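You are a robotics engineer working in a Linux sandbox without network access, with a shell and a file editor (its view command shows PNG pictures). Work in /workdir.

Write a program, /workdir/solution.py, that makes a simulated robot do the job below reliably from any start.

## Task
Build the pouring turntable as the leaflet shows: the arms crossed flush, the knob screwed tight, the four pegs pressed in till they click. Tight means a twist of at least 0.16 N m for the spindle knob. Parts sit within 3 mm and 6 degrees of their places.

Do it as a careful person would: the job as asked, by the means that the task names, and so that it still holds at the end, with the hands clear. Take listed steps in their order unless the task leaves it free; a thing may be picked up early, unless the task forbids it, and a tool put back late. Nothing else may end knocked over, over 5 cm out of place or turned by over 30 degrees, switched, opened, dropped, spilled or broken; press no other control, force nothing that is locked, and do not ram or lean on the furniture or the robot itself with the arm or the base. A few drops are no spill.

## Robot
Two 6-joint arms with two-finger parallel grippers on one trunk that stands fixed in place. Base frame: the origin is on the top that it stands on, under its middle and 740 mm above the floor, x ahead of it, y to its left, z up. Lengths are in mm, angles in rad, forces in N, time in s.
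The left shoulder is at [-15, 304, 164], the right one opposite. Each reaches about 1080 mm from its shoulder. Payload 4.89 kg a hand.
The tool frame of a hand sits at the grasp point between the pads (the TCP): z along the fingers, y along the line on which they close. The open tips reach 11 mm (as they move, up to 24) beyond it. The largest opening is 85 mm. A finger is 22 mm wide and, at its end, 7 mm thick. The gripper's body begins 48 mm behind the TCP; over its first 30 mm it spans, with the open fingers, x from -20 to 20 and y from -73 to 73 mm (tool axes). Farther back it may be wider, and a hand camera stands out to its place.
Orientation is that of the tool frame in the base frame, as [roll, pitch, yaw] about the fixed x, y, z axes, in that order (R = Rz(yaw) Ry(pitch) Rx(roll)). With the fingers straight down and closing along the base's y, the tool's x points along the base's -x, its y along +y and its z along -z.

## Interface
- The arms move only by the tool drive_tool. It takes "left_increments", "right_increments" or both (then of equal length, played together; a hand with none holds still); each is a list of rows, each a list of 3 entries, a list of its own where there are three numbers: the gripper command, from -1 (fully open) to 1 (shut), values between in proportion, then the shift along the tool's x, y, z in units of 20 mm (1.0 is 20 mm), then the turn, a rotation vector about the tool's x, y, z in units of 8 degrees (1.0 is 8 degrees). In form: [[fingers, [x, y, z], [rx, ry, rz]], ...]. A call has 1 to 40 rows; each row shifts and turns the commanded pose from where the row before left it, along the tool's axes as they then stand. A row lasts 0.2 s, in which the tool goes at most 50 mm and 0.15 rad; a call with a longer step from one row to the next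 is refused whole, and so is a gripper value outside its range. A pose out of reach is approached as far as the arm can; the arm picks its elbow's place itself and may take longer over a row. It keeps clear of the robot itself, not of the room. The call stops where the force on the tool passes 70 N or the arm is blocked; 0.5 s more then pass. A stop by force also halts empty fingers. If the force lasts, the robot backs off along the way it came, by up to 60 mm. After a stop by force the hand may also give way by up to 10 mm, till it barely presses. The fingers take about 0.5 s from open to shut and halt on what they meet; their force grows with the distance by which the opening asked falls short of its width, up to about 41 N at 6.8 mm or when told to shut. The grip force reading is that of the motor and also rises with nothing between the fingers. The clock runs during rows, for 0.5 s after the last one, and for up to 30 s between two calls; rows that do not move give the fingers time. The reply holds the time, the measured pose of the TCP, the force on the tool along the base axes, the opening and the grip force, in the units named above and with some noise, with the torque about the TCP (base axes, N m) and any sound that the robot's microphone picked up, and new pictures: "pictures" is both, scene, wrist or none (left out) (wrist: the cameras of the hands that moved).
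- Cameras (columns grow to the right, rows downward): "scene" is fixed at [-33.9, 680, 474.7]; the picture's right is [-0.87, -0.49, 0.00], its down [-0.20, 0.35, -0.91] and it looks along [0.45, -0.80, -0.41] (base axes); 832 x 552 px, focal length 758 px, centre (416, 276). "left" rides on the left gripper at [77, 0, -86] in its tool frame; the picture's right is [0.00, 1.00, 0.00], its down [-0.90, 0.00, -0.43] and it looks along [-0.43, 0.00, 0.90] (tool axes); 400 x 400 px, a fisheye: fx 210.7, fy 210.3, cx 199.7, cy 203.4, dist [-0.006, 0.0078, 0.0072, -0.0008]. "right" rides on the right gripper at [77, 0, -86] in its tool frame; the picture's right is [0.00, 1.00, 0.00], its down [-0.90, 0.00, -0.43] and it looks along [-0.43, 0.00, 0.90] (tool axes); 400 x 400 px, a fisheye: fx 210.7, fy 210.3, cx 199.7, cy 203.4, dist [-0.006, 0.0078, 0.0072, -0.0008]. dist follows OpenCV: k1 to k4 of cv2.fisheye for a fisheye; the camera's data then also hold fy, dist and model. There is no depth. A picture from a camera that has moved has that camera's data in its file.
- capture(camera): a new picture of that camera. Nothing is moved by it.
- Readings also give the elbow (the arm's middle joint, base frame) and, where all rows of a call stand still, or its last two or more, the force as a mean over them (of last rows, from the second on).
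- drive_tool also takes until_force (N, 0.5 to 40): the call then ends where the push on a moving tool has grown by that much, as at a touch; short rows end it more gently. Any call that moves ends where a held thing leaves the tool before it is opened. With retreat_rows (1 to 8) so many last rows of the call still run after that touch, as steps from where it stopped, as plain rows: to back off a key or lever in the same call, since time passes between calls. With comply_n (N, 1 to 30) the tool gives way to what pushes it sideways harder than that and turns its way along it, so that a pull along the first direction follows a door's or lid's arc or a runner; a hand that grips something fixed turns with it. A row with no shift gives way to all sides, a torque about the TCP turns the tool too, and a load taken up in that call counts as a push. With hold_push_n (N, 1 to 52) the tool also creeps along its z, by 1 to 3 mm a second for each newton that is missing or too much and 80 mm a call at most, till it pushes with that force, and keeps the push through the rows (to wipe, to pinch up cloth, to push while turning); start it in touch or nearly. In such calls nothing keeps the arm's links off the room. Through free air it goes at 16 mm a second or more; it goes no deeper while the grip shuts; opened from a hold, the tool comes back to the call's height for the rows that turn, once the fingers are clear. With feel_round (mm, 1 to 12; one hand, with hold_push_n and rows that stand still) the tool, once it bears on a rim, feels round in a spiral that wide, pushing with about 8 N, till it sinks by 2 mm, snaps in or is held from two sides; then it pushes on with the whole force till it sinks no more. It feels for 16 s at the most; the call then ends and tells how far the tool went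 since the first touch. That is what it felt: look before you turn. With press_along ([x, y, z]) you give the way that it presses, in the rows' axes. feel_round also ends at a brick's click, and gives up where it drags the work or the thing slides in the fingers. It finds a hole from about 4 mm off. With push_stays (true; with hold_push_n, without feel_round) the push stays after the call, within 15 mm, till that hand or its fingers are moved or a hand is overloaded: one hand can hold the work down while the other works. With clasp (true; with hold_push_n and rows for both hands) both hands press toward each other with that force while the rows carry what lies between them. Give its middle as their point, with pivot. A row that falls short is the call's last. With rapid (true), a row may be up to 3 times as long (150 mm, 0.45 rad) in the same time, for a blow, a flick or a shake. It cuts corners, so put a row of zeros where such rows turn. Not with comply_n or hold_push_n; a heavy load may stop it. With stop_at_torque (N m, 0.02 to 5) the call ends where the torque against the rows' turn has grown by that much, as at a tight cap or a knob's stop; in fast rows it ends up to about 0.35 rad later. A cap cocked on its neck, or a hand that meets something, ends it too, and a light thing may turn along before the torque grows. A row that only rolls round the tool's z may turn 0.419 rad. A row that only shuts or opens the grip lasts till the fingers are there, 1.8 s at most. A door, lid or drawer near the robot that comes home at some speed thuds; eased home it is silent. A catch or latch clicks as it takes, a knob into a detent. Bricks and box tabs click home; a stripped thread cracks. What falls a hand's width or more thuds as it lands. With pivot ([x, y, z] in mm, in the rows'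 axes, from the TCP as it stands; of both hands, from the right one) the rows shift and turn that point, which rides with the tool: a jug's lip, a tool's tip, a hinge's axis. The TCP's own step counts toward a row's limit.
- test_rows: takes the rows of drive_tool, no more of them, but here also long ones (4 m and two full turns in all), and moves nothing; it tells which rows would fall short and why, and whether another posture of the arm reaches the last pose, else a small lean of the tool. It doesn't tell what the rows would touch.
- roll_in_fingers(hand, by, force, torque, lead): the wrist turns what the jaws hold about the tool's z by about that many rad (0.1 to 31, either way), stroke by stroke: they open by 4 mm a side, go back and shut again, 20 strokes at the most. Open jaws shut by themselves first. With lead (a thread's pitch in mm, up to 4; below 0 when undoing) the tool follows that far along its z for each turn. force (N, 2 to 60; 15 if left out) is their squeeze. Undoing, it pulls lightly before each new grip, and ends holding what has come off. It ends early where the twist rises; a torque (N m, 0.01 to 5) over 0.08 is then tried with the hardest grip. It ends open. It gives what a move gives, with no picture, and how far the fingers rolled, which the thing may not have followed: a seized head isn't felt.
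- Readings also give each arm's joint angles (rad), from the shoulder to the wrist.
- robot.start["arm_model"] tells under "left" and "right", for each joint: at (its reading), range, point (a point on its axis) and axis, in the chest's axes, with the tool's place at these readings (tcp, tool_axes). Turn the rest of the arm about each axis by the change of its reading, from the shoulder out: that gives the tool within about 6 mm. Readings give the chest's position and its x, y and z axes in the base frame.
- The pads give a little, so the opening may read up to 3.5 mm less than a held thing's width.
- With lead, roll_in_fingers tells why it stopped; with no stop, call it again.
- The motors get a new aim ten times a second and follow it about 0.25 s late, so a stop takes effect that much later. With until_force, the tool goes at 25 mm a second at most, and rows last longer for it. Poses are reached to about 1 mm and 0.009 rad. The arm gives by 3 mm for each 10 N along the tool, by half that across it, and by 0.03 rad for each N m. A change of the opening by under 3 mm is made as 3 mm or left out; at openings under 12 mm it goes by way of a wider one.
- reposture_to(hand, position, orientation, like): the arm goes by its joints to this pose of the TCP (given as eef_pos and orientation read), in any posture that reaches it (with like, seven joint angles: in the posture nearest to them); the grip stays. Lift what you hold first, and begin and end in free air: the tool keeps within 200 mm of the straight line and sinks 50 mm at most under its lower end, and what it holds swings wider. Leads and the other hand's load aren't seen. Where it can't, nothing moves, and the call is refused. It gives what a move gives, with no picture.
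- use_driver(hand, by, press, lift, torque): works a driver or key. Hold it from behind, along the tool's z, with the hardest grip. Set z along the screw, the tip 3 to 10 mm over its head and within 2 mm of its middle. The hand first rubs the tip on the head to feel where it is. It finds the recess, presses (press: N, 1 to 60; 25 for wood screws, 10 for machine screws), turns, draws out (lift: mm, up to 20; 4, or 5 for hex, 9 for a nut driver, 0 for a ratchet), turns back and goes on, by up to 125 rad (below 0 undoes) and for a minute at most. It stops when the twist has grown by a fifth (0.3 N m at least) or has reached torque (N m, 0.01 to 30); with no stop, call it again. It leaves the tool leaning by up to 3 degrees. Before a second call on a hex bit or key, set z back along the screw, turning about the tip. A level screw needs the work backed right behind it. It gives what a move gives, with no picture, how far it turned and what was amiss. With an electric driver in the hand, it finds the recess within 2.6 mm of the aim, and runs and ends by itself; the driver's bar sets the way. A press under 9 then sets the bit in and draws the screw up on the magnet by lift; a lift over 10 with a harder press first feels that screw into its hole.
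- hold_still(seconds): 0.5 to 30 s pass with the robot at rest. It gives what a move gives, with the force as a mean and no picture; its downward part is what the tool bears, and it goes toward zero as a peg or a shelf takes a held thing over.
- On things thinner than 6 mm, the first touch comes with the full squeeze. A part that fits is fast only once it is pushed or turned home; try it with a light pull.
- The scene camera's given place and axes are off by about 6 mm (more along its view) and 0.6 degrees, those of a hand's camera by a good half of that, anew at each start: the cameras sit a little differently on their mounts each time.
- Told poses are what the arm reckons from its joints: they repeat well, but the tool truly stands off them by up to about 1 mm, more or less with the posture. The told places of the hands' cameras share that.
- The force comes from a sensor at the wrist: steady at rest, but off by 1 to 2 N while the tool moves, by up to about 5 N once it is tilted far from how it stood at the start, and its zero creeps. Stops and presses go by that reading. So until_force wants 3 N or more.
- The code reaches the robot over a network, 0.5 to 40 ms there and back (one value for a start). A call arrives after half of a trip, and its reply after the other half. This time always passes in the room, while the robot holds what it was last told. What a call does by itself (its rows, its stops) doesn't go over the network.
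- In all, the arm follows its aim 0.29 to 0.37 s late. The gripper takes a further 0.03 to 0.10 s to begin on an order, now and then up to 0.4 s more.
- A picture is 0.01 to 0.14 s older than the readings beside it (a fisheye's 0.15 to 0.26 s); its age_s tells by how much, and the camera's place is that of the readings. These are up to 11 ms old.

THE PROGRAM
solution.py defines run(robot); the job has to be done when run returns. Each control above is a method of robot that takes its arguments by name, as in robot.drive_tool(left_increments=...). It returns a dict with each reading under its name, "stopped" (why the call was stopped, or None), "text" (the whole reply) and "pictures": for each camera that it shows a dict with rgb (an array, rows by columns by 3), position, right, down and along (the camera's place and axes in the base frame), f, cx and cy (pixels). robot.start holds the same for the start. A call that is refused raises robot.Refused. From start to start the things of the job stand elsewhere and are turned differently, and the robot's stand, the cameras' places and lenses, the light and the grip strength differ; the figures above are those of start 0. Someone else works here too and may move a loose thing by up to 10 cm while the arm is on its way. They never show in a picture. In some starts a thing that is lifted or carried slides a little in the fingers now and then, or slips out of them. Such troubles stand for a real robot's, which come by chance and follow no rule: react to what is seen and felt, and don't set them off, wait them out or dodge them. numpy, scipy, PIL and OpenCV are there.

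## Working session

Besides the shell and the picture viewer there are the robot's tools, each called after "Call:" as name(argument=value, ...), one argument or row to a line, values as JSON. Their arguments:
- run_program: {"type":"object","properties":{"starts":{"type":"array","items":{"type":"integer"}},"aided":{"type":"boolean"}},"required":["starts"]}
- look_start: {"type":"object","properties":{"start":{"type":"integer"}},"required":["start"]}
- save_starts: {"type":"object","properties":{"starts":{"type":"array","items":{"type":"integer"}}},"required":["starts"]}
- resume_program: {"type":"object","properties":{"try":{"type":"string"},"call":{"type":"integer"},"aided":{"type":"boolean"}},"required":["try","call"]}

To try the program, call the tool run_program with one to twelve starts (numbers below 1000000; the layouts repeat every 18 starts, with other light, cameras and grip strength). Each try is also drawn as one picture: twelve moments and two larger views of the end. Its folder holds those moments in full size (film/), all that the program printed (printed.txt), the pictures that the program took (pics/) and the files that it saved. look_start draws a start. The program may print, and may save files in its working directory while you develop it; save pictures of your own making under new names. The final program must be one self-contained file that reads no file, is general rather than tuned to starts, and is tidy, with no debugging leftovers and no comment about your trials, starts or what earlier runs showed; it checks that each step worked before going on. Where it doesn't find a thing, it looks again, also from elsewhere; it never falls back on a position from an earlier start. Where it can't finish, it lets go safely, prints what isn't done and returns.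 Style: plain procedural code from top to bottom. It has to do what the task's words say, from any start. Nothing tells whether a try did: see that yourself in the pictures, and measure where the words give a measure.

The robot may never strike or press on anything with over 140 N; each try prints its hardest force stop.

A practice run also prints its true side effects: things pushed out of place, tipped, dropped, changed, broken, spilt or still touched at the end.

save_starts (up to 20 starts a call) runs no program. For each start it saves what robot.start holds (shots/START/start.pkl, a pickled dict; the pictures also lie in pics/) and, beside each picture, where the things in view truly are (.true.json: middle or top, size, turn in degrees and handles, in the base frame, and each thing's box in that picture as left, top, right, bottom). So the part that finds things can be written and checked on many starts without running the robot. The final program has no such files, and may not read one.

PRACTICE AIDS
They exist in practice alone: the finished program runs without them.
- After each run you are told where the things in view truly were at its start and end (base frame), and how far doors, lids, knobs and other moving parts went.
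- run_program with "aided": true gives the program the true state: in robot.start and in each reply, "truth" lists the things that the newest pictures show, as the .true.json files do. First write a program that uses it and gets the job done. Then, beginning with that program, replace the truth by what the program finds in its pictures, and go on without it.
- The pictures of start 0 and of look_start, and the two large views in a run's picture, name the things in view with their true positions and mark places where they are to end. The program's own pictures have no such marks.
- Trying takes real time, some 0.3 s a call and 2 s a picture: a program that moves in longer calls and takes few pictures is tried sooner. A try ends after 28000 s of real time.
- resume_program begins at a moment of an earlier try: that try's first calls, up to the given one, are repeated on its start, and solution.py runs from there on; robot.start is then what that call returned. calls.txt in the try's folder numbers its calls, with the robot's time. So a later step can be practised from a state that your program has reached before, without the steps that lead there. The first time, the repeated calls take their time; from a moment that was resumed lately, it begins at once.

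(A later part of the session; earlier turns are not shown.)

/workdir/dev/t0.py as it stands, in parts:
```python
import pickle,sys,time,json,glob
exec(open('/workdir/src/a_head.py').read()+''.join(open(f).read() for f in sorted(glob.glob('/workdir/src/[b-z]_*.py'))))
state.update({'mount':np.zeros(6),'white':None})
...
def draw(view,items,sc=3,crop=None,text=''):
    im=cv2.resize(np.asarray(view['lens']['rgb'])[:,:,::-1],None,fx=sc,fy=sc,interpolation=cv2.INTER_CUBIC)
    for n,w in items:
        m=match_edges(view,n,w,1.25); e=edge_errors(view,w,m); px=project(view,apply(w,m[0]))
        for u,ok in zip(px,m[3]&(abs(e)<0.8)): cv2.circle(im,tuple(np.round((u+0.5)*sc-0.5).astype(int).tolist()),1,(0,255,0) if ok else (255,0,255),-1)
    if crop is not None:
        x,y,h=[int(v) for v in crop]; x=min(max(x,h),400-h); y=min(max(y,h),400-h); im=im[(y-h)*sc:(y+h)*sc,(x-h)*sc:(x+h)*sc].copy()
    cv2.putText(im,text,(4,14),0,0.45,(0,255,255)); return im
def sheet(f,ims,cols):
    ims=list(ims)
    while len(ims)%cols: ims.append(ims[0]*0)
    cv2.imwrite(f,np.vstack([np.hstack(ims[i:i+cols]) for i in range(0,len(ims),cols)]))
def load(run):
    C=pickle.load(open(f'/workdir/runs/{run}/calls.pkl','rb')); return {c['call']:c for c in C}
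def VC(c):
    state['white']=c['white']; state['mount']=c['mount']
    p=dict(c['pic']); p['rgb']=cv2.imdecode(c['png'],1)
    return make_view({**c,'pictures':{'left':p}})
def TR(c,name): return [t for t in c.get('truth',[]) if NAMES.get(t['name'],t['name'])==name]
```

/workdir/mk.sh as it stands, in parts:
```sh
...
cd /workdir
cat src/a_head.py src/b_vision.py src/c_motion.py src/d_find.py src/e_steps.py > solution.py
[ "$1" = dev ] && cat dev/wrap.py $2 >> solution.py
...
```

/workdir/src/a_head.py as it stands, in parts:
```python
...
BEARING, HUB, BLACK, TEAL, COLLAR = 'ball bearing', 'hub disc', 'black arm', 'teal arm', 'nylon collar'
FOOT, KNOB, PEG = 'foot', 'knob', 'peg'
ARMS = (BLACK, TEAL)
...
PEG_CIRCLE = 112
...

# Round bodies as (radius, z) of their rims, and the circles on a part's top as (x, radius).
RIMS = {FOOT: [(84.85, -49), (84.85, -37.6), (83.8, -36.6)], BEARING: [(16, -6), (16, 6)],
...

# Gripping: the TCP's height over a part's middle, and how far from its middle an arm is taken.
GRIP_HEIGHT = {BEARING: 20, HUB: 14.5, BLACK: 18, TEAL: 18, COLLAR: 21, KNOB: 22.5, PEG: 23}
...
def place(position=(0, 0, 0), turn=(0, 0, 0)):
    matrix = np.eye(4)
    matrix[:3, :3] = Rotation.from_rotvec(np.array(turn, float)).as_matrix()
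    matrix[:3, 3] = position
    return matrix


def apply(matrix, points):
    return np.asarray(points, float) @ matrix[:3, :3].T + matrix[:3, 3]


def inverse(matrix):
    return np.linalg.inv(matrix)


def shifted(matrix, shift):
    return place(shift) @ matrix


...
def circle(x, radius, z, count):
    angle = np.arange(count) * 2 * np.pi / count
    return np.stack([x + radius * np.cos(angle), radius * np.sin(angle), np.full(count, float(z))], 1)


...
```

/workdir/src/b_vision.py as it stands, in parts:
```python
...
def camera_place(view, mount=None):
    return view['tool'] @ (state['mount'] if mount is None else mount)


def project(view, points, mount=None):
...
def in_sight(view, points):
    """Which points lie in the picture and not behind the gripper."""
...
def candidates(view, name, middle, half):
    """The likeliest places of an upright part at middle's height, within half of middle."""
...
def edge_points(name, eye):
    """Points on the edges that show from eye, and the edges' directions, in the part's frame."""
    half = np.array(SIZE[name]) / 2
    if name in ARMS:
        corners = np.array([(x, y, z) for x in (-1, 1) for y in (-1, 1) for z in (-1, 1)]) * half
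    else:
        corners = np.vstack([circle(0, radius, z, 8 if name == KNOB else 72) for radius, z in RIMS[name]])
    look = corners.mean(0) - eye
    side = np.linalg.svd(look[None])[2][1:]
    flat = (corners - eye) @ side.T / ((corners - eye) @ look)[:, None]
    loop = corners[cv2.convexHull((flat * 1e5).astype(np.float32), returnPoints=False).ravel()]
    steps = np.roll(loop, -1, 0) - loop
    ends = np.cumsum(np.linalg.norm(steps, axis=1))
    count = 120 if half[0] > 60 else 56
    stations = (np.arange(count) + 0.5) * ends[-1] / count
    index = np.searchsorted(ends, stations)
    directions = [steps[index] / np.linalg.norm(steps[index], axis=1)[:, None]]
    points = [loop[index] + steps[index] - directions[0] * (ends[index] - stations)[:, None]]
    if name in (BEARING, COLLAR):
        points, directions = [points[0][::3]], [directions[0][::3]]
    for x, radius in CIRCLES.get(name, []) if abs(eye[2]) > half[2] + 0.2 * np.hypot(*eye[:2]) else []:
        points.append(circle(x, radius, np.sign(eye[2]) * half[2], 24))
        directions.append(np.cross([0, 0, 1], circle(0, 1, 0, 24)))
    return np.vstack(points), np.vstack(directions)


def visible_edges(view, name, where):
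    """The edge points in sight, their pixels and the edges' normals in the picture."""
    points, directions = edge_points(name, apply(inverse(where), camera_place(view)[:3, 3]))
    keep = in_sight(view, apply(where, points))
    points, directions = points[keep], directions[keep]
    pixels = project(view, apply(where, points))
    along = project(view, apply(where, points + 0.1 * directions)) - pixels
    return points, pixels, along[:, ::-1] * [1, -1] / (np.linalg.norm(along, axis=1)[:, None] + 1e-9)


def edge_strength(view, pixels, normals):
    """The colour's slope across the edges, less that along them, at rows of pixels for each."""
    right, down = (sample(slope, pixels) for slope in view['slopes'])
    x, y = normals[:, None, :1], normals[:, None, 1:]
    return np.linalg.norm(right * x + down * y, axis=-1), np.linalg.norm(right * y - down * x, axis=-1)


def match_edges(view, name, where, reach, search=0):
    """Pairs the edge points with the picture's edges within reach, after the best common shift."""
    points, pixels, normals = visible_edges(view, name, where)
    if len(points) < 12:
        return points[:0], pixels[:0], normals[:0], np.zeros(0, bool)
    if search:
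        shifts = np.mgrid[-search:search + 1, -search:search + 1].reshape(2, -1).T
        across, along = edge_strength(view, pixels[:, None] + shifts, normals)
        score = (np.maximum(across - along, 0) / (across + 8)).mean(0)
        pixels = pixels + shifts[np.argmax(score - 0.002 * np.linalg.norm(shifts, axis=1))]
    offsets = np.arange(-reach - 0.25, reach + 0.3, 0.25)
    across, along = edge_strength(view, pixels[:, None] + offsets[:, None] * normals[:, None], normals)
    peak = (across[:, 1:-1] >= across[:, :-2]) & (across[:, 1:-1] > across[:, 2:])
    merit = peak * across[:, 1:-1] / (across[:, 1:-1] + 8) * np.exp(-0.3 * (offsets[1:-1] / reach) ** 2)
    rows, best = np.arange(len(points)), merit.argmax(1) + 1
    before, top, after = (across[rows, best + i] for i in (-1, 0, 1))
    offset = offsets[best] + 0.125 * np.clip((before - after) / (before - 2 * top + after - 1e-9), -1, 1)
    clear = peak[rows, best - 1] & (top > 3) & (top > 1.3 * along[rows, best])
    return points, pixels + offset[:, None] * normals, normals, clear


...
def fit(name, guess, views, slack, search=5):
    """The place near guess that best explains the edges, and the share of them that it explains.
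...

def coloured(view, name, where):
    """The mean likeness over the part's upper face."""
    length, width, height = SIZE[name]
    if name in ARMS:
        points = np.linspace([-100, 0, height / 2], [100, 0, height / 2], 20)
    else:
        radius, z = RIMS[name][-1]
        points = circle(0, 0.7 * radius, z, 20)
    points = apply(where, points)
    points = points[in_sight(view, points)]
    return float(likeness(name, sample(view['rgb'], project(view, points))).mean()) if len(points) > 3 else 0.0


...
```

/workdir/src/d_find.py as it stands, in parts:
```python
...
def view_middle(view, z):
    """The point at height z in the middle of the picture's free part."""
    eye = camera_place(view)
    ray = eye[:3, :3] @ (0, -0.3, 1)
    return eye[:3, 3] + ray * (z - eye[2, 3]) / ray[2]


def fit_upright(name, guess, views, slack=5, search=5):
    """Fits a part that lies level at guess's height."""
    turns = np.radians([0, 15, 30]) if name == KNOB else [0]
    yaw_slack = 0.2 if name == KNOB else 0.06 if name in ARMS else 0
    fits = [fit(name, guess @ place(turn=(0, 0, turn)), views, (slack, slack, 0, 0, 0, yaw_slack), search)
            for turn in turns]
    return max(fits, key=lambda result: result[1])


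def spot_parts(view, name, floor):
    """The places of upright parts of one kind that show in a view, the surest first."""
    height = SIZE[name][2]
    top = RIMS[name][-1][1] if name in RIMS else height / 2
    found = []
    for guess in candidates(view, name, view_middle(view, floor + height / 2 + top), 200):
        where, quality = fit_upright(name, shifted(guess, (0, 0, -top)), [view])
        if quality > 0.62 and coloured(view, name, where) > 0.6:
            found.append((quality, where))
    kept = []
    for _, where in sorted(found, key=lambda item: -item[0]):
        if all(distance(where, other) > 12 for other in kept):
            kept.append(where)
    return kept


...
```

```bash
cd /workdir; f(){ cut -c1-200 runs/$1/log.txt | awk -v a="#$2 " -v b="#$3 " 'index($0,a){p=1} index($0,b){p=0} p' | grep -v -E "find_part|test_rows|see_held|see_foot|-> \[\]"; echo ...........; }; declare -f f > dev/f.sh; f 014_start24 66 84; f 014_start32 41 56; f 014_start21 44 58; f 014_start31 63 74
```

```text
  #66 drive [5] t148 [284.0, 12.6, 150.6] y-89.8 F[0.1, -0.3, -1.0] gap72.2
<< thread_on  -> True
>> pick_up [black arm]
    #67 drive [15, 'wrist'] t152 [320.5, 270.2, 199.7] y-0.1 F[0.2, -0.2, -0.3] gap72.2
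    == spot_parts [view, black arm, 4] -> [<259.8,273.6,12.0 h2.4 t0.0>]
    == spot_parts [view, teal arm, 4] -> [<276.7,204.4,12.0 h2.4 t0.0>]
  == choose_yaw [black arm, <259.8,273.6,12.0 h2.4 t0.0>, []] -> 0.04
  #69 drive [7, 'wrist'] t156 [292.5, 274.3, 75.3] y2.2 F[0.3, 0.1, 0.2] gap50.0
       truth black arm [274.0, 274.0, 12.0] yaw -178.0 tilt 0 in tool [18.8  0.6 63.2]
     fit black arm [<259.3,273.7,12.0 h2.4 t0.0>, 0.70]
  #70 drive [1] t156 [291.3, 275.4, 64.5] y2.7 F[0.3, 0.0, 0.1] gap50.0
  #71 drive [4, 8] t158 [291.5, 275.1, 29.9] y2.1 F[0.1, 0.0, 0.1] gap50.0
  #72 drive [2, 'wrist'] t160 [291.6, 275.1, 30.0] y2.1 F[0.2, 0.0, 0.0] gap50.0
       truth black arm [274.0, 274.0, 12.0] yaw -178.0 tilt 0 in tool [17.7 -0.4 17.9]
     fit black arm [<259.3,273.7,12.0 h2.5 t0.0>, 0.70]
  #73 drive [4, 'wrist'] t161 [291.9, 275.2, 30.3] y2.1 F[-0.1, 0.3, 0.4] gap25.9
       truth black arm [274.0, 274.0, 12.0] yaw -178.0 tilt 0 in tool [17.9 -0.4 18.3]
     fit black arm [<259.3,273.9,12.0 h2.6 t0.0>, 0.72]
  #74 drive [3] t162 [291.2, 275.3, 50.2] y2.1 F[0.4, -0.4, -1.7] gap25.9
<< pick_up  -> <32.6,-0.0,18.4 h179.5 t179.6>
>> thread_on [black arm, <32.6,-0.0,18.4 h179.5 t179.6>, 0]
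  >> hover_over_spindle [black arm, <32.6,-0.0,18.4 h179.5 t179.6>, 0]
    #75 drive [13, 'wrist'] t166 [317.3, 12.7, 149.5] y-0.4 F[0.9, -0.3, -0.7] gap25.9
         truth black arm [299.0, 13.0, 131.0] yaw 180.0 tilt 0 in tool [18.3  0.2 18.5]
         fit black arm [<284.7,12.7,131.1 h-0.1 t0.2>, 0.72]
    #76 drive [3, 'wrist'] t167 [317.0, 13.0, 127.8] y-0.4 F[0.5, 0.3, -0.9] gap25.9
         truth black arm [299.0, 13.0, 110.0] yaw 180.0 tilt 0 in tool [18.  -0.1 17.8]
         fit black arm [<284.4,13.0,109.4 h-0.1 t0.2>, 0.72]
  << hover_over_spindle  -> [<32.6,-0.1,18.4 h179.8 t179.6>, 0]
  #77 drive [2] t168 [317.4, 13.0, 126.3] y-0.4 F[0.9, 0.2, -1.0] gap25.9
    #78 drive [17, 4] t169 [317.3, 12.9, 123.7] y-0.4 F[0.6, 0.1, 0.6] gap25.9 stopped in row 3 
  == lower [<32.6,-0.1,18.4 h179.8 t179.6>, 66, 4] -> 105.63
    #79 drive [16, 7] t170 [317.3, 12.9, 123.3] y-0.4 F[0.5, 0.0, -0.7] gap25.9 stopped in row 3 
  == lower [<32.6,-0.1,18.4 h179.8 t179.6>, 66, 7] -> 105.16
  #80 drive [3, 6, 3] t188 [320.5, 14.1, 122.0] y-0.4 F[-1.8, 2.9, 5.4] gap25.9 the left tool went since the first touch: [3.2, 1.1, -0.7]
    #81 drive [16, 4] t189 [320.7, 13.6, 118.7] y-0.5 F[0.4, 0.0, -1.2] gap25.9 stopped in row 4 
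  == lower [<32.6,-0.1,18.4 h179.8 t179.6>, 66, 4] -> 100.66
  #82 drive [5] t190 [320.0, 13.2, 146.5] y-0.2 F[0.2, 0.1, -1.8] gap25.9
  >> hover_over_spindle [black arm, <32.6,-0.1,18.4 h179.8 t179.6>, 0]
    #83 drive [3, 'wrist'] t192 [317.8, 13.0, 149.1] y-0.2 F[0.7, -0.3, -1.7] gap25.9
         truth black arm [301.0, 13.0, 134.0] yaw 180.0 tilt 9 in tool [16.8 -0.  15.1]
         fit black arm [<285.1,12.7,130.8 h0.6 t0.2>, 0.44]
...........
    #41 drive [15, 'wrist'] t99 [319.8, 269.8, 199.8] y0.1 F[0.2, 0.0, 0.6] gap72.4
    == spot_parts [view, black arm, 4] -> [<315.7,331.6,12.0 h0.1 t0.0>]
    == spot_parts [view, teal arm, 4] -> [<315.9,261.4,12.0 h0.1 t0.0>]
  == choose_yaw [black arm, <315.7,331.6,12.0 h0.1 t0.0>, []] -> 0.00
  #43 drive [7, 'wrist'] t102 [347.5, 331.3, 75.3] y0.1 F[0.1, 0.6, 0.3] gap50.4
     fit black arm [<315.7,329.2,12.0 h-0.1 t0.0>, 0.31]
    #44 drive [7, 'wrist'] t104 [320.0, 270.0, 199.3] y0.1 F[1.1, 0.8, 0.1] gap50.4
    == spot_parts [view, teal arm, 4] -> [<316.5,261.8,12.0 h0.2 t0.0>]
    #45 drive [14, 'wrist'] t110 [330.1, 169.9, 200.0] y-90.2 F[-0.1, 0.5, -0.5] gap50.4
    == spot_parts [view, teal arm, 4] -> [<316.1,262.1,12.0 h0.4 t0.0>]
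    #46 drive [6, 'wrist'] t113 [230.3, 59.8, 219.5] y-90.2 F[0.6, 0.3, -0.7] gap50.4
    == spot_parts [view, black arm, 4] -> [<320.0,295.7,12.0 h0.3 t0.0>, <348.5,295.8,12.0 h0.3 t0.0>]
    == spot_parts [view, teal arm, 4] -> [<316.4,261.8,12.0 h0.2 t0.0>]
  == choose_yaw [black arm, <320.0,295.7,12.0 h0.3 t0.0>, []] -> 0.01
  #48 drive [17, 'wrist'] t119 [351.4, 296.4, 75.7] y0.4 F[0.0, 0.7, 0.7] gap50.4
     fit black arm [<317.5,302.4,12.0 h0.2 t0.0>, 0.70]
  #49 drive [1] t120 [348.8, 302.7, 64.9] y0.4 F[0.4, 0.1, 0.1] gap50.4
  #50 drive [4, 8] t122 [350.3, 302.4, 40.6] y0.4 F[-0.7, 1.5, 2.6] gap50.4 stopped in row 4 
  #51 drive [2, 'wrist'] t123 [350.2, 302.4, 40.7] y0.4 F[-0.4, 0.4, 1.6] gap50.4
       truth black arm [318.0, 303.0, 12.0] yaw -180.0 tilt 0 in tool [32.3  0.8 28.5]
     fit black arm [<317.5,302.7,12.0 h0.2 t0.0>, 0.62]
  #52 drive [3] t124 [349.4, 302.5, 85.7] y0.4 F[0.2, 0.1, 0.0] gap50.4
    #53 drive [7, 'wrist'] t126 [320.7, 270.7, 200.0] y-0.1 F[0.8, 0.6, 0.4] gap50.4
    == spot_parts [view, teal arm, 4] -> [<316.4,261.7,12.0 h0.3 t0.0>]
    #54 drive [14, 'wrist'] t131 [330.1, 169.4, 199.9] y-90.3 F[0.4, 0.2, 0.2] gap50.4
    == spot_parts [view, teal arm, 4] -> [<316.4,261.7,12.0 h0.1 t0.0>]
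    #55 drive [6, 'wrist'] t135 [230.1, 60.2, 219.9] y-89.7 F[0.6, 0.7, -0.3] gap50.4
    == spot_parts [view, black arm, 4] -> [<319.0,296.0,12.0 h0.4 t0.0>, <348.8,296.2,12.0 h0.4 t0.0>]
    == spot_parts [view, teal arm, 4] -> [<316.4,262.1,12.0 h0.3 t0.0>]
...........
  #44 drive [1] t99 [346.4, 307.4, 65.0] y1.5 F[0.3, 0.3, 0.4] gap50.0
  #45 drive [4, 8] t101 [345.4, 307.5, 30.2] y1.0 F[0.2, 0.2, 0.3] gap50.0
  #46 drive [2, 'wrist'] t102 [345.5, 307.5, 30.3] y1.0 F[0.0, 0.4, 0.3] gap50.0
       truth black arm [314.0, 307.0, 12.0] yaw -179.0 tilt 0 in tool [31.4  0.1 18.5]
     fit black arm [<313.7,307.0,12.0 h1.1 t0.0>, 0.75]
  #47 drive [4, 'wrist'] t104 [345.4, 307.5, 30.6] y1.0 F[0.5, -0.6, 1.0] gap25.9
       truth black arm [314.0, 307.0, 12.0] yaw -179.0 tilt 0 in tool [31.3  0.1 18.8]
     fit black arm [<313.7,307.2,12.0 h1.1 t0.0>, 0.73]
  #48 drive [3] t105 [345.3, 307.4, 49.9] y1.0 F[0.4, 0.4, 0.2] gap0.0 stopped in row 3 (left hand): the held thing left the tool; the commanded pose is now the measured o
<< pick_up  -> <31.7,0.2,18.8 h179.9 t179.7>
>> thread_on [black arm, <31.7,0.2,18.8 h179.9 t179.7>, 0]
  >> hover_over_spindle [black arm, <31.7,0.2,18.8 h179.9 t179.7>, 0]
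    #49 drive [15, 'wrist'] t108 [364.9, 0.8, 149.3] y-0.0 F[-0.1, 0.3, 0.9] gap0.0
  << hover_over_spindle  -> [None, 0]
<< thread_on  -> False
>> pick_up [black arm]
    #50 drive [10, 'wrist'] t111 [320.5, 269.9, 199.5] y-0.1 F[-0.2, -0.1, 0.2] gap0.0
    == spot_parts [view, black arm, 4] -> [<314.3,306.5,12.0 h0.5 t0.0>, <372.0,307.0,12.0 h0.5 t0.0>]
    == spot_parts [view, teal arm, 4] -> [<315.4,236.6,12.0 h0.8 t0.0>]
  == choose_yaw [black arm, <314.3,306.5,12.0 h0.5 t0.0>, []] -> 0.01
  #52 drive [7, 'wrist'] t115 [346.0, 307.4, 75.8] y0.4 F[0.1, 0.2, 0.7] gap49.7
     fit black arm [<313.9,306.9,12.0 h0.5 t0.0>, 0.90]
  #53 drive [1] t116 [346.3, 307.7, 64.3] y0.4 F[0.1, 0.3, 0.7] gap49.7
  #54 drive [4, 8] t118 [346.2, 306.7, 29.5] y0.9 F[-0.2, 0.4, 0.3] gap49.7
  #55 drive [2, 'wrist'] t118 [346.2, 306.7, 29.6] y0.9 F[-0.1, 0.4, 0.1] gap49.7
       truth black arm [314.0, 307.0, 12.0] yaw -179.0 tilt 0 in tool [32.2  0.7 17.7]
     fit black arm [<313.9,307.3,12.0 h0.5 t0.0>, 0.78]
  #56 drive [4, 'wrist'] t120 [346.1, 306.8, 29.7] y0.9 F[-0.5, 0.3, 0.7] gap25.9
       truth black arm [314.0, 306.0, 12.0] yaw -179.0 tilt 0 in tool [32.1 -0.5 17.8]
     fit black arm [<313.9,307.0,12.0 h0.6 t0.0>, 0.73]
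  #57 drive [3] t121 [345.4, 306.6, 49.9] y0.9 F[-0.3, -0.1, -1.5] gap25.9
<< pick_up  -> <32.2,0.5,17.8 h-179.7 t179.5>
>> thread_on [black arm, <32.2,0.5,17.8 h-179.7 t179.5>, 0]
  >> hover_over_spindle [black arm, <32.2,0.5,17.8 h-179.7 t179.5>, 0]
...........
  #63 drive [3] t143 [355.0, 300.5, 50.0] y-10.3 F[0.1, 0.3, -1.6] gap25.9
<< pick_up  -> <31.5,0.3,17.9 h179.8 t179.5>
>> thread_on [black arm, <31.5,0.3,17.9 h179.8 t179.5>, 0]
  >> hover_over_spindle [black arm, <31.5,0.3,17.9 h179.8 t179.5>, 0]
    #64 drive [15, 'wrist'] t147 [428.2, -14.6, 147.5] y-0.4 F[-0.1, 0.6, -0.6] gap25.9
         truth black arm [397.0, -14.0, 126.0] yaw 180.0 tilt 3 in tool [31.4  0.4 21.2]
         fit black arm [<396.8,-13.6,129.3 h-0.2 t0.5>, 0.54]
    #65 drive [3, 'wrist'] t148 [426.7, -13.7, 128.3] y0.1 F[0.4, -0.3, -0.9] gap25.9
         truth black arm [395.0, -14.0, 107.0] yaw -180.0 tilt 3 in tool [31.8 -0.  21.2]
         fit black arm [<395.2,-13.1,110.2 h0.2 t0.2>, 0.39]
  << hover_over_spindle  -> [<31.5,0.9,17.9 h179.8 t179.5>, 0]
  #66 drive [2] t149 [427.9, -14.6, 125.9] y0.1 F[-0.2, 0.2, -0.6] gap25.9
    #67 drive [17, 4] t151 [427.8, -14.6, 118.4] y0.1 F[-0.4, 0.9, 0.8] gap25.9 stopped in row 5 
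  == lower [<31.5,0.9,17.9 h179.8 t179.5>, 66, 4] -> 100.39
    #68 drive [14, 7] t152 [427.9, -14.5, 118.1] y0.1 F[0.2, 0.7, 0.8] gap25.9 stopped in row 3 
  == lower [<31.5,0.9,17.9 h179.8 t179.5>, 66, 7] -> 100.28
  #69 drive [3, 6, 3] t159 [427.4, -13.9, 90.2] y-0.5 F[-0.1, -0.3, 1.0] gap25.9 the left tool went since the first touch: [-0.4, 0.8, -28.1] stopped in row 3 (left hand): it sank and bears again, or 
    #70 drive [4, 4] t160 [427.5, -13.9, 90.2] y-0.5 F[0.5, -0.2, 0.9] gap25.9 stopped in row 3 
  == lower [<31.5,0.9,17.9 h179.8 t179.5>, 66, 4] -> 73.67
  #71 drive [8] t162 [427.5, -13.5, 144.5] y-0.5 F[0.4, 0.7, -1.6] gap25.9
  >> hover_over_spindle [black arm, <31.5,0.9,17.9 h179.8 t179.5>, 0]
    #72 drive [3, 'wrist'] t164 [427.3, -14.4, 149.7] y-0.0 F[0.0, 0.9, -1.5] gap25.9
         truth black arm [396.0, -14.0, 128.0] yaw 180.0 tilt 3 in tool [31.3  0.6 21.6]
         fit black arm [<395.8,-13.7,131.7 h0.1 t0.2>, 0.41]
    #73 drive [3, 'wrist'] t165 [427.6, -14.7, 128.1] y-0.5 F[0.5, 0.2, -0.8] gap25.9
         truth black arm [396.0, -14.0, 106.0] yaw 179.0 tilt 3 in tool [31.8  0.5 21.8]
         fit black arm [<396.2,-13.4,109.9 h-0.2 t0.3>, 0.39]
  << hover_over_spindle  -> [<31.5,1.1,17.9 h179.7 t179.5>, 0]
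...........
```

```bash
cd /workdir; cat > /tmp/a.py <<'E'
exec(open('/workdir/dev/t0.py').read())
ims=[]
for run,ks in (('014_start24',(67,69,75)),('014_start32',(43,44,48))):
    C=load(run)
    for k in ks:
        v=VC(C[k]); t=TR(C[k],BLACK)
        ims.append(draw(v,[],sc=2,text=f'{run} {k}')[:640,80:720])
sheet('/tmp/a.png',ims,3)
E
python3 /tmp/a.py
```

```text
(no output)
```

View /tmp/a.png

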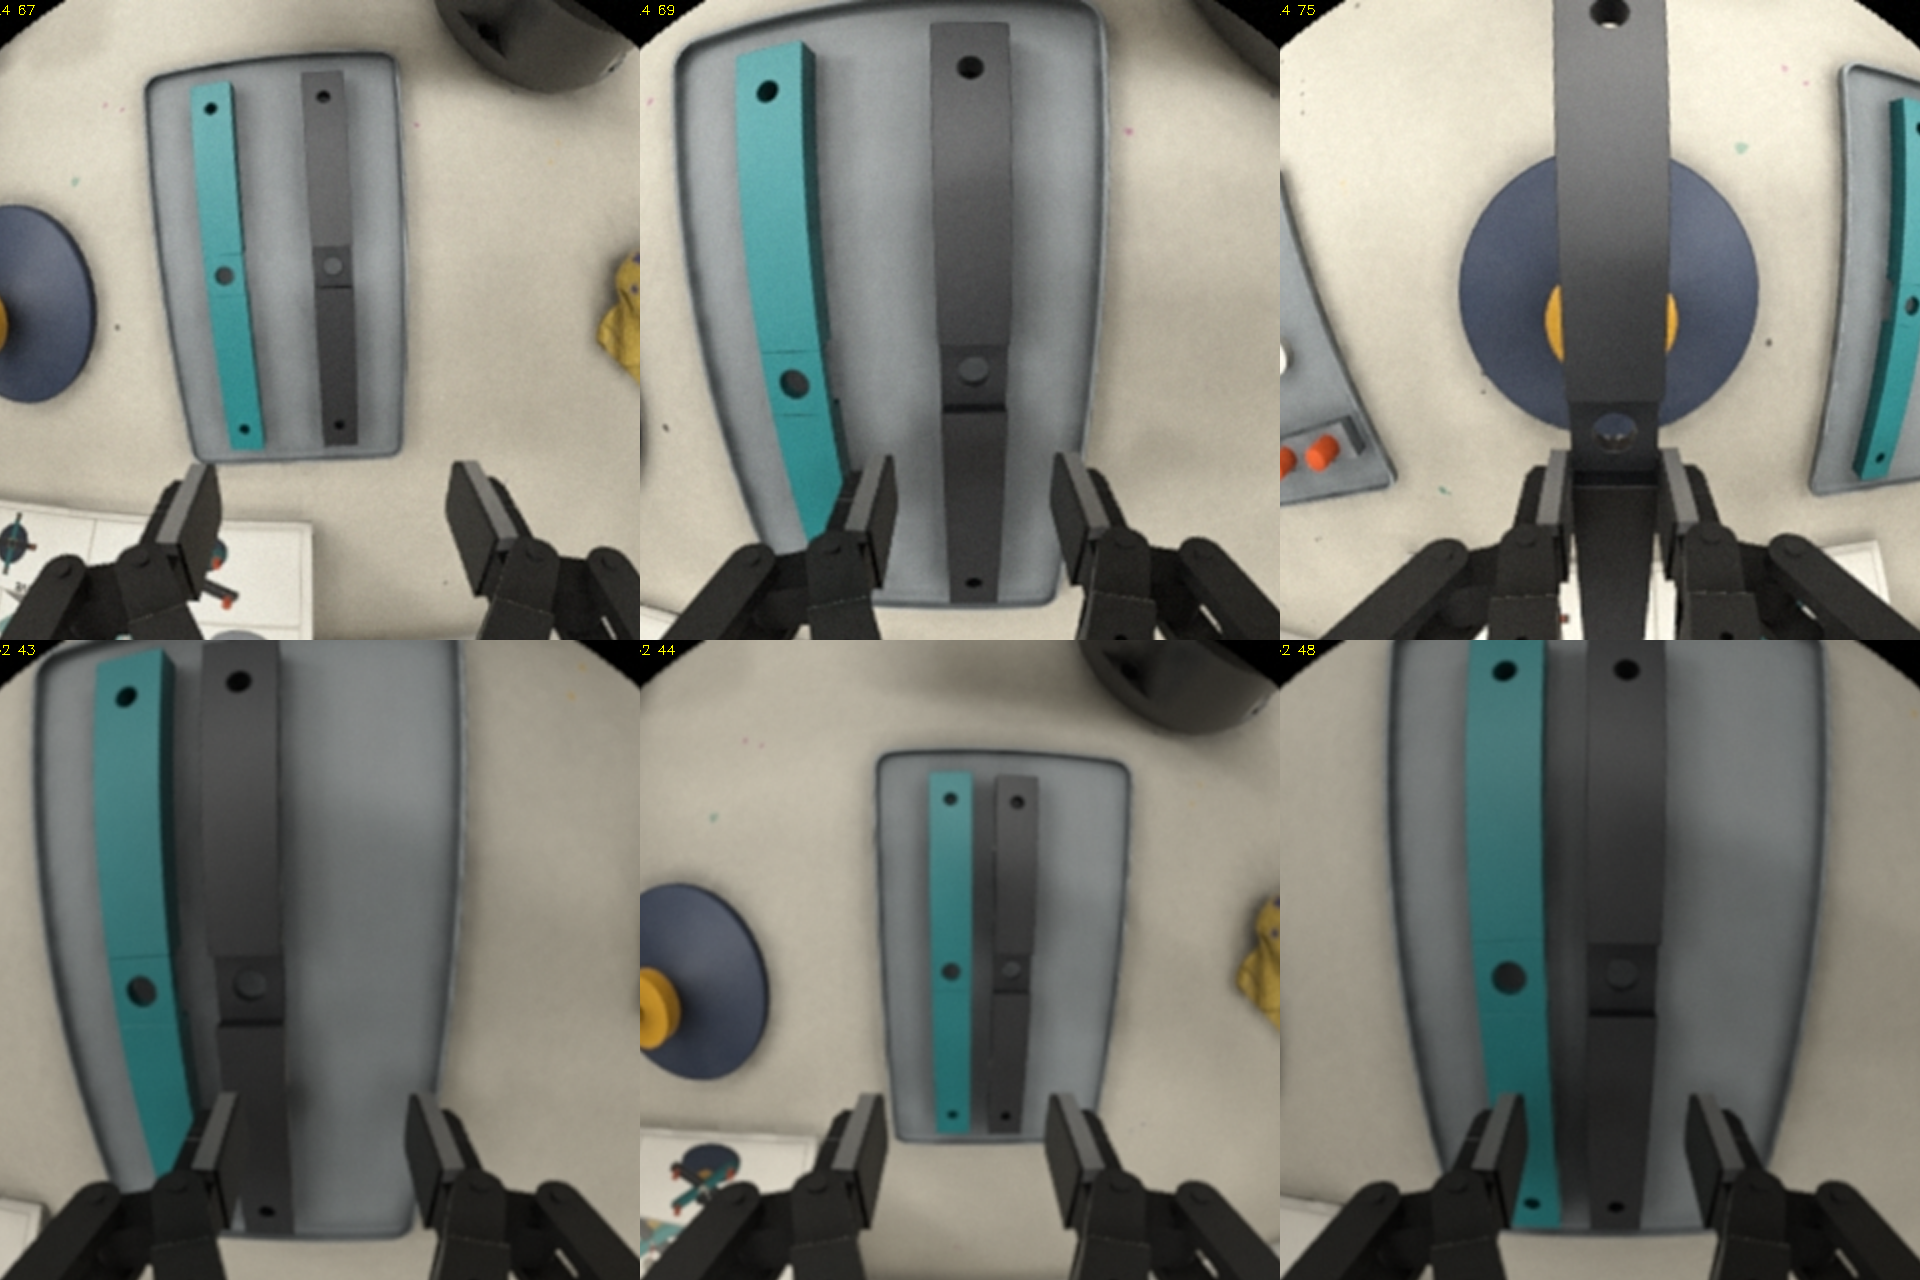

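```bash
cd /workdir; python3 - <<'E'
s=open('src/a_head.py').read()
i=s.index('# Round bodies as'); j=s.index('# Gripping')
s=s[:i]+'''# Round bodies as (radius, z) of their rims, and the circles that show on a part as (x, radius, z).
RIMS = {FOOT: [(84.85, -49), (84.85, -37.6), (83.8, -36.6)], BEARING: [(16, -6), (16, 6)],
        HUB: [(28, -8), (28, 8)], COLLAR: [(14, -5), (14, 5)], KNOB: [(18.8, 0), (18.8, 10.5)],
        PEG: [(8.85, -5.8), (8.85, 14), (7.9, 16), (5.7, 17)]}
CIRCLES = {BEARING: [(0, 16, 6), (0, 13.35, 6), (0, 8.95, 6), (0, 6.15, 6)], HUB: [(0, 6.15, 8)],
           COLLAR: [(0, 14, 5), (0, 6.2, 5)],
           BLACK: [(-PEG_CIRCLE, 4.15, 8), (0, 6.15, 0), (PEG_CIRCLE, 4.15, 8)],
           TEAL: [(-PEG_CIRCLE, 4.15, 8), (0, 6.15, 8), (PEG_CIRCLE, 4.15, 8)]}

'''+s[j:]
open('src/a_head.py','w').write(s)
s=open('src/b_vision.py').read()
s=s.replace('''    for x, radius in CIRCLES.get(name, []) if abs(eye[2]) > half[2] + 0.2 * np.hypot(*eye[:2]) else []:
        points.append(circle(x, radius, np.sign(eye[2]) * half[2], 24))
        directions.append(np.cross([0, 0, 1], circle(0, 1, 0, 24)))
''','''    for x, radius, z in CIRCLES.get(name, []) if abs(eye[2]) > half[2] + 0.2 * np.hypot(*eye[:2]) else []:
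        points.append(circle(x, radius, np.sign(eye[2]) * z, 24))
        directions.append(np.cross([0, 0, 1], circle(0, 1, 0, 24)))
    if name == BLACK:
        points.append(np.array([(x, y, half[2]) for x in (-13.2, 13.2) for y in np.linspace(-10, 10, 8)]))
        directions.append(np.tile([0, 1, 0], (16, 1)))
''')
s=s.replace('''def coloured(view, name, where):''','''def slid_along(view, name, where, reach):
    """An arm's place shifted along it to where its holes and ends show best."""
    points, directions = edge_points(name, apply(inverse(where), camera_place(view)[:3, 3]))
    crosswise = np.abs(directions[:, 0]) < 0.98
    shifts = np.arange(-reach, reach + 0.1, 0.5)[:, None] * [1, 0, 0]
    tried = apply(where, points[crosswise] + shifts[:, None]).reshape(-1, 3)
    pixels, normals = edge_normals(view, tried, np.tile(directions[crosswise] @ where[:3, :3].T, (len(shifts), 1)))
    across, along = edge_strength(view, pixels[:, None], normals)
    scores = (np.maximum(across - along, 0) / (across + 5))[:, 0] * in_sight(view, tried)
    return where @ place(shifts[scores.reshape(len(shifts), -1).mean(1).argmax()])


def coloured(view, name, where):''')
s=s.replace('''def visible_edges(view, name, where):
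    """The edge points in sight, their pixels and the edges' normals in the picture."""
    points, directions = edge_points(name, apply(inverse(where), camera_place(view)[:3, 3]))
    keep = in_sight(view, apply(where, points))
    points, directions = points[keep], directions[keep]
    pixels = project(view, apply(where, points))
    along = project(view, apply(where, points + 0.1 * directions)) - pixels
    return points, pixels, along[:, ::-1] * [1, -1] / (np.linalg.norm(along, axis=1)[:, None] + 1e-9)
''','''def edge_normals(view, points, directions):
    """The pixels of points on edges, and the edges' normals in the picture."""
    pixels = project(view, points)
    along = project(view, points + 0.1 * directions) - pixels
    return pixels, along[:, ::-1] * [1, -1] / (np.linalg.norm(along, axis=1)[:, None] + 1e-9)
''')
s=s.replace('''    points, pixels, normals = visible_edges(view, name, where)
''','''    points, directions = edge_points(name, apply(inverse(where), camera_place(view)[:3, 3]))
    keep = in_sight(view, apply(where, points))
    points = points[keep]
    pixels, normals = edge_normals(view, apply(where, points), directions[keep] @ where[:3, :3].T)
''')
open('src/b_vision.py','w').write(s)
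s=open('src/d_find.py').read()
i=s.index('def fit_upright'); j=s.index('def spot_parts')
s=s[:i]+'''def fit_upright(name, guess, view, search=5):
    """Fits a part that lies level at guess's height, within some pixels of guess."""
    if name in ARMS:
        slack = (5, 5, 0, 0, 0, 0.06)
        guess = slid_along(view, name, fit(name, guess, [view], slack, search)[0], 8 * search)
        return fit(name, guess, [view], slack, 0)
    turns = np.radians([0, 15, 30]) if name == KNOB else [0]
    fits = [fit(name, guess @ place(turn=(0, 0, turn)), [view], (5, 5, 0, 0, 0, 0.2 * (name == KNOB)), search)
            for turn in turns]
    return max(fits, key=lambda result: result[1])


'''+s[j:]
s=s.replace("shifted(guess, (0, 0, -top)), [view])","shifted(guess, (0, 0, -top)), view)")
open('src/d_find.py','w').write(s)
E
cat > /tmp/a.py <<'E'
exec(open('/workdir/dev/t0.py').read())
import os
rng=np.random.default_rng(0)
for run in sorted(glob.glob('/workdir/runs/014*')):
    run=os.path.basename(run); C=load(run)
    for k,c in C.items():
        if 'png' not in c or not c['todo'] or c['todo'][0] not in ARMS or c['left_finger_gap']<30 and c['left_finger_gap']>1: continue
        n=c['todo'][0]; t=TR(c,n)
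        if not t or t[0]['centre'][2]>20: continue
        t=t[0]; v=VC(c); z=c['left_eef_pos'][2]
        if z>150:
            out=[]
            for g in candidates(v,n,view_middle(v,20),200):
                w,q=fit_upright(n,shifted(g,(0,0,-8)),v); out.append(f"[{(g[:2,3]-t['centre'][:2]).round(0)}>{np.linalg.norm(w[:3,3]-t['centre']):.1f} q{q:.2f} c{coloured(v,n,w):.2f}]")
            print(run,k,n,np.round(c['left_eef_pos']),*out[:4])
        elif n==BLACK:
            out=[]
            for i in range(3):
                g=place(t['centre'],(0,0,np.radians(t['yaw']+rng.normal())))@place((rng.normal()*10,rng.normal()*2,0))
                w,q=fit_upright(n,g,v); out.append(f"{np.linalg.norm(w[:3,3]-t['centre']):.1f} q{q:.2f}")
            print('        ',k,n,round(z),out)
E
python3 /tmp/a.py | cut -c1-220
```

```text
014_start19 43 black arm [320. 269. 200.] [[ 4. -3.]>1.4 q0.91 c0.96] [[-218.   -6.]>215.6 q0.23 c0.93] [[-191.   90.]>209.3 q0.28 c0.54] [[-203.   45.]>197.4 q0.21 c0.62]
         45 black arm 75 ['0.6 q0.85', '0.6 q0.85', '0.6 q0.85']
         48 black arm 30 ['0.8 q0.76', '1.5 q0.42', '0.8 q0.76']
014_start21 41 black arm [320. 270. 199.] [[ 6. -1.]>0.5 q0.90 c0.84] [[-219.   41.]>210.8 q0.18 c0.74] [[-207.   89.]>216.9 q0.21 c0.72] [[-198.  125.]>233.5 q0.15 c0.57]
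         43 black arm 75 ['0.4 q0.85', '0.4 q0.85', '0.4 q0.85']
         46 black arm 30 ['0.4 q0.71', '0.4 q0.71', '0.4 q0.71']
         49 black arm 149 ['1.5 q1.00', '1.5 q1.00', '1.5 q1.00']
014_start21 50 black arm [320. 270. 200.] [[56. -2.]>23.3 q0.56 c0.87] [[ 5. -2.]>0.8 q0.89 c0.80] [[-217.   40.]>215.9 q0.28 c0.86] [[-199.  109.]>209.0 q0.18 c0.55]
         52 black arm 76 ['0.1 q0.84', '0.1 q0.84', '0.1 q0.85']
         55 black arm 30 ['0.3 q0.74', '0.3 q0.74', '0.3 q0.74']
014_start23 46 black arm [320. 270. 201.] [[ 4. -2.]>0.4 q0.94 c0.95] [[-233.   22.]>236.5 q0.29 c1.00] [[-212.   94.]>237.7 q0.21 c0.60] [[-206.  115.]>227.7 q0.20 c0.62]
         48 black arm 75 ['0.0 q0.86', '0.0 q0.86', '0.0 q0.86']
         51 black arm 30 ['0.5 q0.54', '0.6 q0.72', '0.6 q0.72']
014_start24 67 black arm [320. 270. 200.] [[12.  2.]>0.4 q0.87 c0.72] [[-18.  -1.]>0.4 q0.87 c0.72] [[-180.   74.]>186.8 q0.23 c0.87] [[-153.  167.]>232.2 q0.26 c0.59]
         69 black arm 75 ['0.5 q0.88', '0.5 q0.88', '0.5 q0.88']
         72 black arm 30 ['0.5 q0.74', '0.5 q0.74', '0.5 q0.74']
014_start25 41 black arm [319. 269. 201.] [[ 7. -2.]>0.4 q0.91 c0.85] [[-218.   43.]>216.6 q0.21 c0.94] [[-197.  121.]>223.9 q0.22 c0.64] [[76. 25.]>52.8 q0.27 c0.79]
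         43 black arm 75 ['0.6 q0.86', '0.6 q0.86', '0.6 q0.86']
         46 black arm 30 ['0.6 q0.55', '0.4 q0.74', '0.3 q0.60']
014_start26 41 black arm [320. 270. 201.] [[ 4. -4.]>1.3 q0.87 c0.96] [[-17.  -1.]>1.3 q0.87 c0.96] [[-236.  -10.]>229.2 q0.28 c0.84] [[-215.   77.]>218.9 q0.31 c0.59]
         43 black arm 75 ['0.6 q0.87', '0.6 q0.87', '0.6 q0.87']
         46 black arm 30 ['0.4 q0.77', '0.4 q0.77', '0.4 q0.78']
014_start27 44 black arm [319. 270. 200.] [[6. 1.]>0.6 q0.87 c0.63] [[-180.   82.]>188.0 q0.22 c0.85] [[-171.  118.]>203.6 q0.22 c0.84] [[-165.  142.]>196.6 q0.20 c0.69]
014_start27 45 black arm [330. 170. 200.] [[11.  1.]>0.6 q0.91 c0.37] [[ 260. -200.]>305.1 q0.26 c0.37] [[ 227. -188.]>287.9 q0.19 c0.39] [[ -43. -251.]>270.3 q0.16 c0.30]
014_start27 46 black arm [230.  61. 221.] [[ 3. -5.]>0.3 q0.90 c0.78] [[54. -2.]>10.2 q0.51 c0.81] [[96.  1.]>116.4 q0.49 c0.82] [[ 3. 16.]>24.2 q0.37 c0.62]
         48 black arm 75 ['0.3 q0.83', '0.7 q0.45', '0.3 q0.84']
         51 black arm 30 ['1.0 q0.72', '1.0 q0.72', '1.0 q0.72']
014_start29 50 black arm [319. 270. 200.] [[ 5. -2.]>0.8 q0.93 c0.92] [[-226.   46.]>229.2 q0.27 c0.95] [[-208.  115.]>238.7 q0.27 c0.70] [[-214.   88.]>217.4 q0.27 c0.64]
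         52 black arm 75 ['0.6 q0.88', '0.6 q0.88', '3.9 q0.33']
         55 black arm 30 ['0.6 q0.73', '0.6 q0.73', '0.6 q0.74']
014_start30 54 black arm [320. 269. 199.] [[ 6. -1.]>0.2 q0.86 c0.82] [[-216.   62.]>216.9 q0.24 c0.73] [[-192.  146.]>238.9 q0.27 c0.61] [[-201.  104.]>207.2 q0.29 c0.67]
         56 black arm 75 ['0.4 q0.85', '0.4 q0.85', '0.4 q0.85']
         59 black arm 30 ['0.2 q0.69', '0.2 q0.69', '0.2 q0.69']
014_start31 56 black arm [319. 270. 200.] [[ 6. -3.]>0.8 q0.90 c0.89] [[-228.   39.]>227.9 q0.24 c0.89] [[-216.   75.]>223.0 q0.24 c0.82] [[-210.   96.]>212.2 q0.23 c0.54]
         58 black arm 75 ['0.3 q0.83', '0.3 q0.83', '0.3 q0.83']
         61 black arm 30 ['0.3 q0.66', '0.3 q0.66', '0.3 q0.66']
014_start32 41 black arm [320. 270. 200.] [[ 2. -3.]>1.3 q0.90 c0.92] [[-226.    9.]>221.9 q0.21 c1.00] [[-193.  123.]>214.3 q0.18 c0.47] [[-211.   57.]>210.4 q0.19 c0.76]
         43 black arm 75 ['1.3 q0.69', '1.3 q0.70', '1.3 q0.69']
014_start32 44 black arm [320. 270. 199.] [[  4. -10.]>8.5 q0.30 c0.93] [[-227.   35.]>224.9 q0.23 c0.98] [[-209.   92.]>221.1 q0.22 c0.73] [[-194.  149.]>228.3 q0.21 c0.47]
014_start32 45 black arm [330. 170. 200.] [[  9. -11.]>13.3 q0.34 c0.98] [[-174.   73.]>196.6 q0.22 c0.67] [[ -36. -299.]>338.3 q0.16 c0.33] [[ -36. -296.]>330.4 q0.18 c0.33]
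014_start32 46 black arm [230.  60. 220.] [[  4. -15.]>7.4 q0.72 c0.95] [[ 31. -15.]>7.4 q0.72 c0.95] [[-269. -330.]>425.5 q0.17 c0.64] [[-290. -378.]>482.6 q0.29 c1.00]
         48 black arm 76 ['0.7 q0.68', '3.6 q0.40', '0.7 q0.68']
         51 black arm 41 ['0.4 q0.62', '0.4 q0.63', '0.4 q0.63']
014_start32 53 black arm [321. 271. 200.] [[ 5. -9.]>8.4 q0.33 c0.97] [[-223.   36.]>221.0 q0.23 c0.94] [[-193.  150.]>231.8 q0.19 c0.48] [[-205.  105.]>209.6 q0.19 c0.57]
014_start32 54 black arm [330. 169. 200.] [[ 7. -8.]>7.1 q0.41 c0.78] [[-182.   64.]>193.9 q0.23 c0.56] [[-158.   82.]>193.9 q0.24 c0.56] [[ -38. -299.]>341.3 q0.20 c0.26]
014_start32 55 black arm [230.  60. 220.] [[ -2. -13.]>7.0 q0.75 c1.00] [[ 31. -16.]>7.0 q0.75 c1.00] [[  7. -64.]>68.9 q0.40 c0.39] [[-269. -331.]>438.2 q0.18 c0.73]
         57 black arm 76 ['1.5 q0.27', '0.8 q0.71', '0.8 q0.71']
         60 black arm 41 ['0.4 q0.65', '0.4 q0.65', '0.4 q0.65']
014_start32 62 black arm [320. 270. 200.] [[  5. -10.]>1.1 q0.71 c0.86] [[-223.   35.]>215.4 q0.17 c0.80] [[-205.  107.]>215.3 q0.18 c0.58] [[-208.   92.]>212.1 q0.15 c0.69]
014_start32 63 black arm [330. 170. 200.] [[  7. -11.]>1.1 q0.78 c0.80] [[-176.   73.]>193.2 q0.22 c0.65] [[ -35. -299.]>342.7 q0.21 c0.35] [[13. 64.]>62.7 q0.28 c0.07]
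014_start32 64 black arm [230.  60. 220.] [[  3. -14.]>7.5 q0.70 c1.00] [[ 36. -14.]>7.5 q0.70 c1.00] [[  9. -65.]>69.2 q0.36 c0.47] [[-21. -65.]>69.2 q0.36 c0.47]
         66 black arm 75 ['0.5 q0.69', '0.5 q0.69', '0.5 q0.69']
         69 black arm 41 ['0.7 q0.63', '0.7 q0.64', '0.7 q0.63']
014_start32 71 black arm [321. 270. 199.] [[  5. -10.]>8.5 q0.35 c0.96] [[-226.   38.]>225.7 q0.20 c1.00] [[-196.  140.]>228.6 q0.23 c0.47] [[-19. -10.]>28.9 q0.31 c0.97]
014_start32 72 black arm [330. 170. 200.] [[  8. -10.]>0.6 q0.82 c0.84] [[-190.   59.]>199.9 q0.20 c0.55] [[14. 65.]>62.8 q0.29 c0.13] [[ -34. -298.]>330.4 q0.14 c0.34]
         74 black arm 74 ['0.5 q0.67', '0.5 q0.67', '0.5 q0.67']
         77 black arm 41 ['0.6 q0.74', '3.8 q0.30', '0.6 q0.74']
014_start32 79 black arm [320. 270. 201.] [[  5. -10.]>29.0 q0.33 c0.98] [[-226.   38.]>226.6 q0.27 c0.98] [[-199.  134.]>238.7 q0.23 c0.56] [[-193.  152.]>228.6 q0.26 c0.48]
014_start32 80 black arm [330. 171. 199.] [[  7. -10.]>0.8 q0.78 c0.77] [[-182.   65.]>192.5 q0.20 c0.64] [[  94. -211.]>221.6 q0.17 c0.40] [[ -35. -298.]>342.4 q0.20 c0.24]
         82 black arm 76 ['0.4 q0.65', '0.4 q0.65', '0.4 q0.65']
         85 black arm 40 ['0.4 q0.66', '0.4 q0.67', '0.6 q0.42']
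014_start32 87 black arm [320. 270. 199.] [[  4. -10.]>0.8 q0.76 c0.90] [[-227.   38.]>226.4 q0.24 c1.00] [[-200.  134.]>243.4 q0.22 c0.67] [[-209.   95.]>216.4 q0.14 c0.69]
014_start32 88 black arm [330. 170. 200.] [[  8. -10.]>0.9 q0.78 c0.81] [[-181.   65.]>193.2 q0.18 c0.64] [[-163.   80.]>200.0 q0.19 c0.53] [[  80. -208.]>221.6 q0.13 c0.45]
         90 black arm 75 ['0.5 q0.69', '0.5 q0.70', '0.5 q0.69']
         93 black arm 41 ['0.6 q0.67', '0.6 q0.67', '0.6 q0.67']
014_start32 95 black arm [320. 271. 200.] [[  5. -10.]>8.7 q0.31 c0.95] [[-226.   38.]>222.8 q0.23 c0.92] [[-196.  140.]>239.1 q0.22 c0.61] [[-208.   95.]>213.2 q0.14 c0.66]
014_start32 96 black arm [330. 169. 200.] [[  9. -10.]>0.7 q0.82 c0.83] [[-177.   71.]>194.7 q0.20 c0.58] [[ -33. -298.]>341.7 q0.25 c0.31] [[15. 65.]>65.3 q0.31 c0.07]
         98 black arm 74 ['0.3 q0.69', '0.3 q0.69', '0.3 q0.69']
         101 black arm 41 ['0.5 q0.59', '0.5 q0.59', '0.2 q0.44']
014_start32 103 black arm [331.  -1. 239.] [[ 130. -105.]>141.6 q0.35 c0.36] [[ 154. -183.]>250.2 q0.27 c0.49] [[ 175. -336.]>393.6 q0.21 c0.22] [[ 184. -318.]>333.0 q0.37 c0.34]
```

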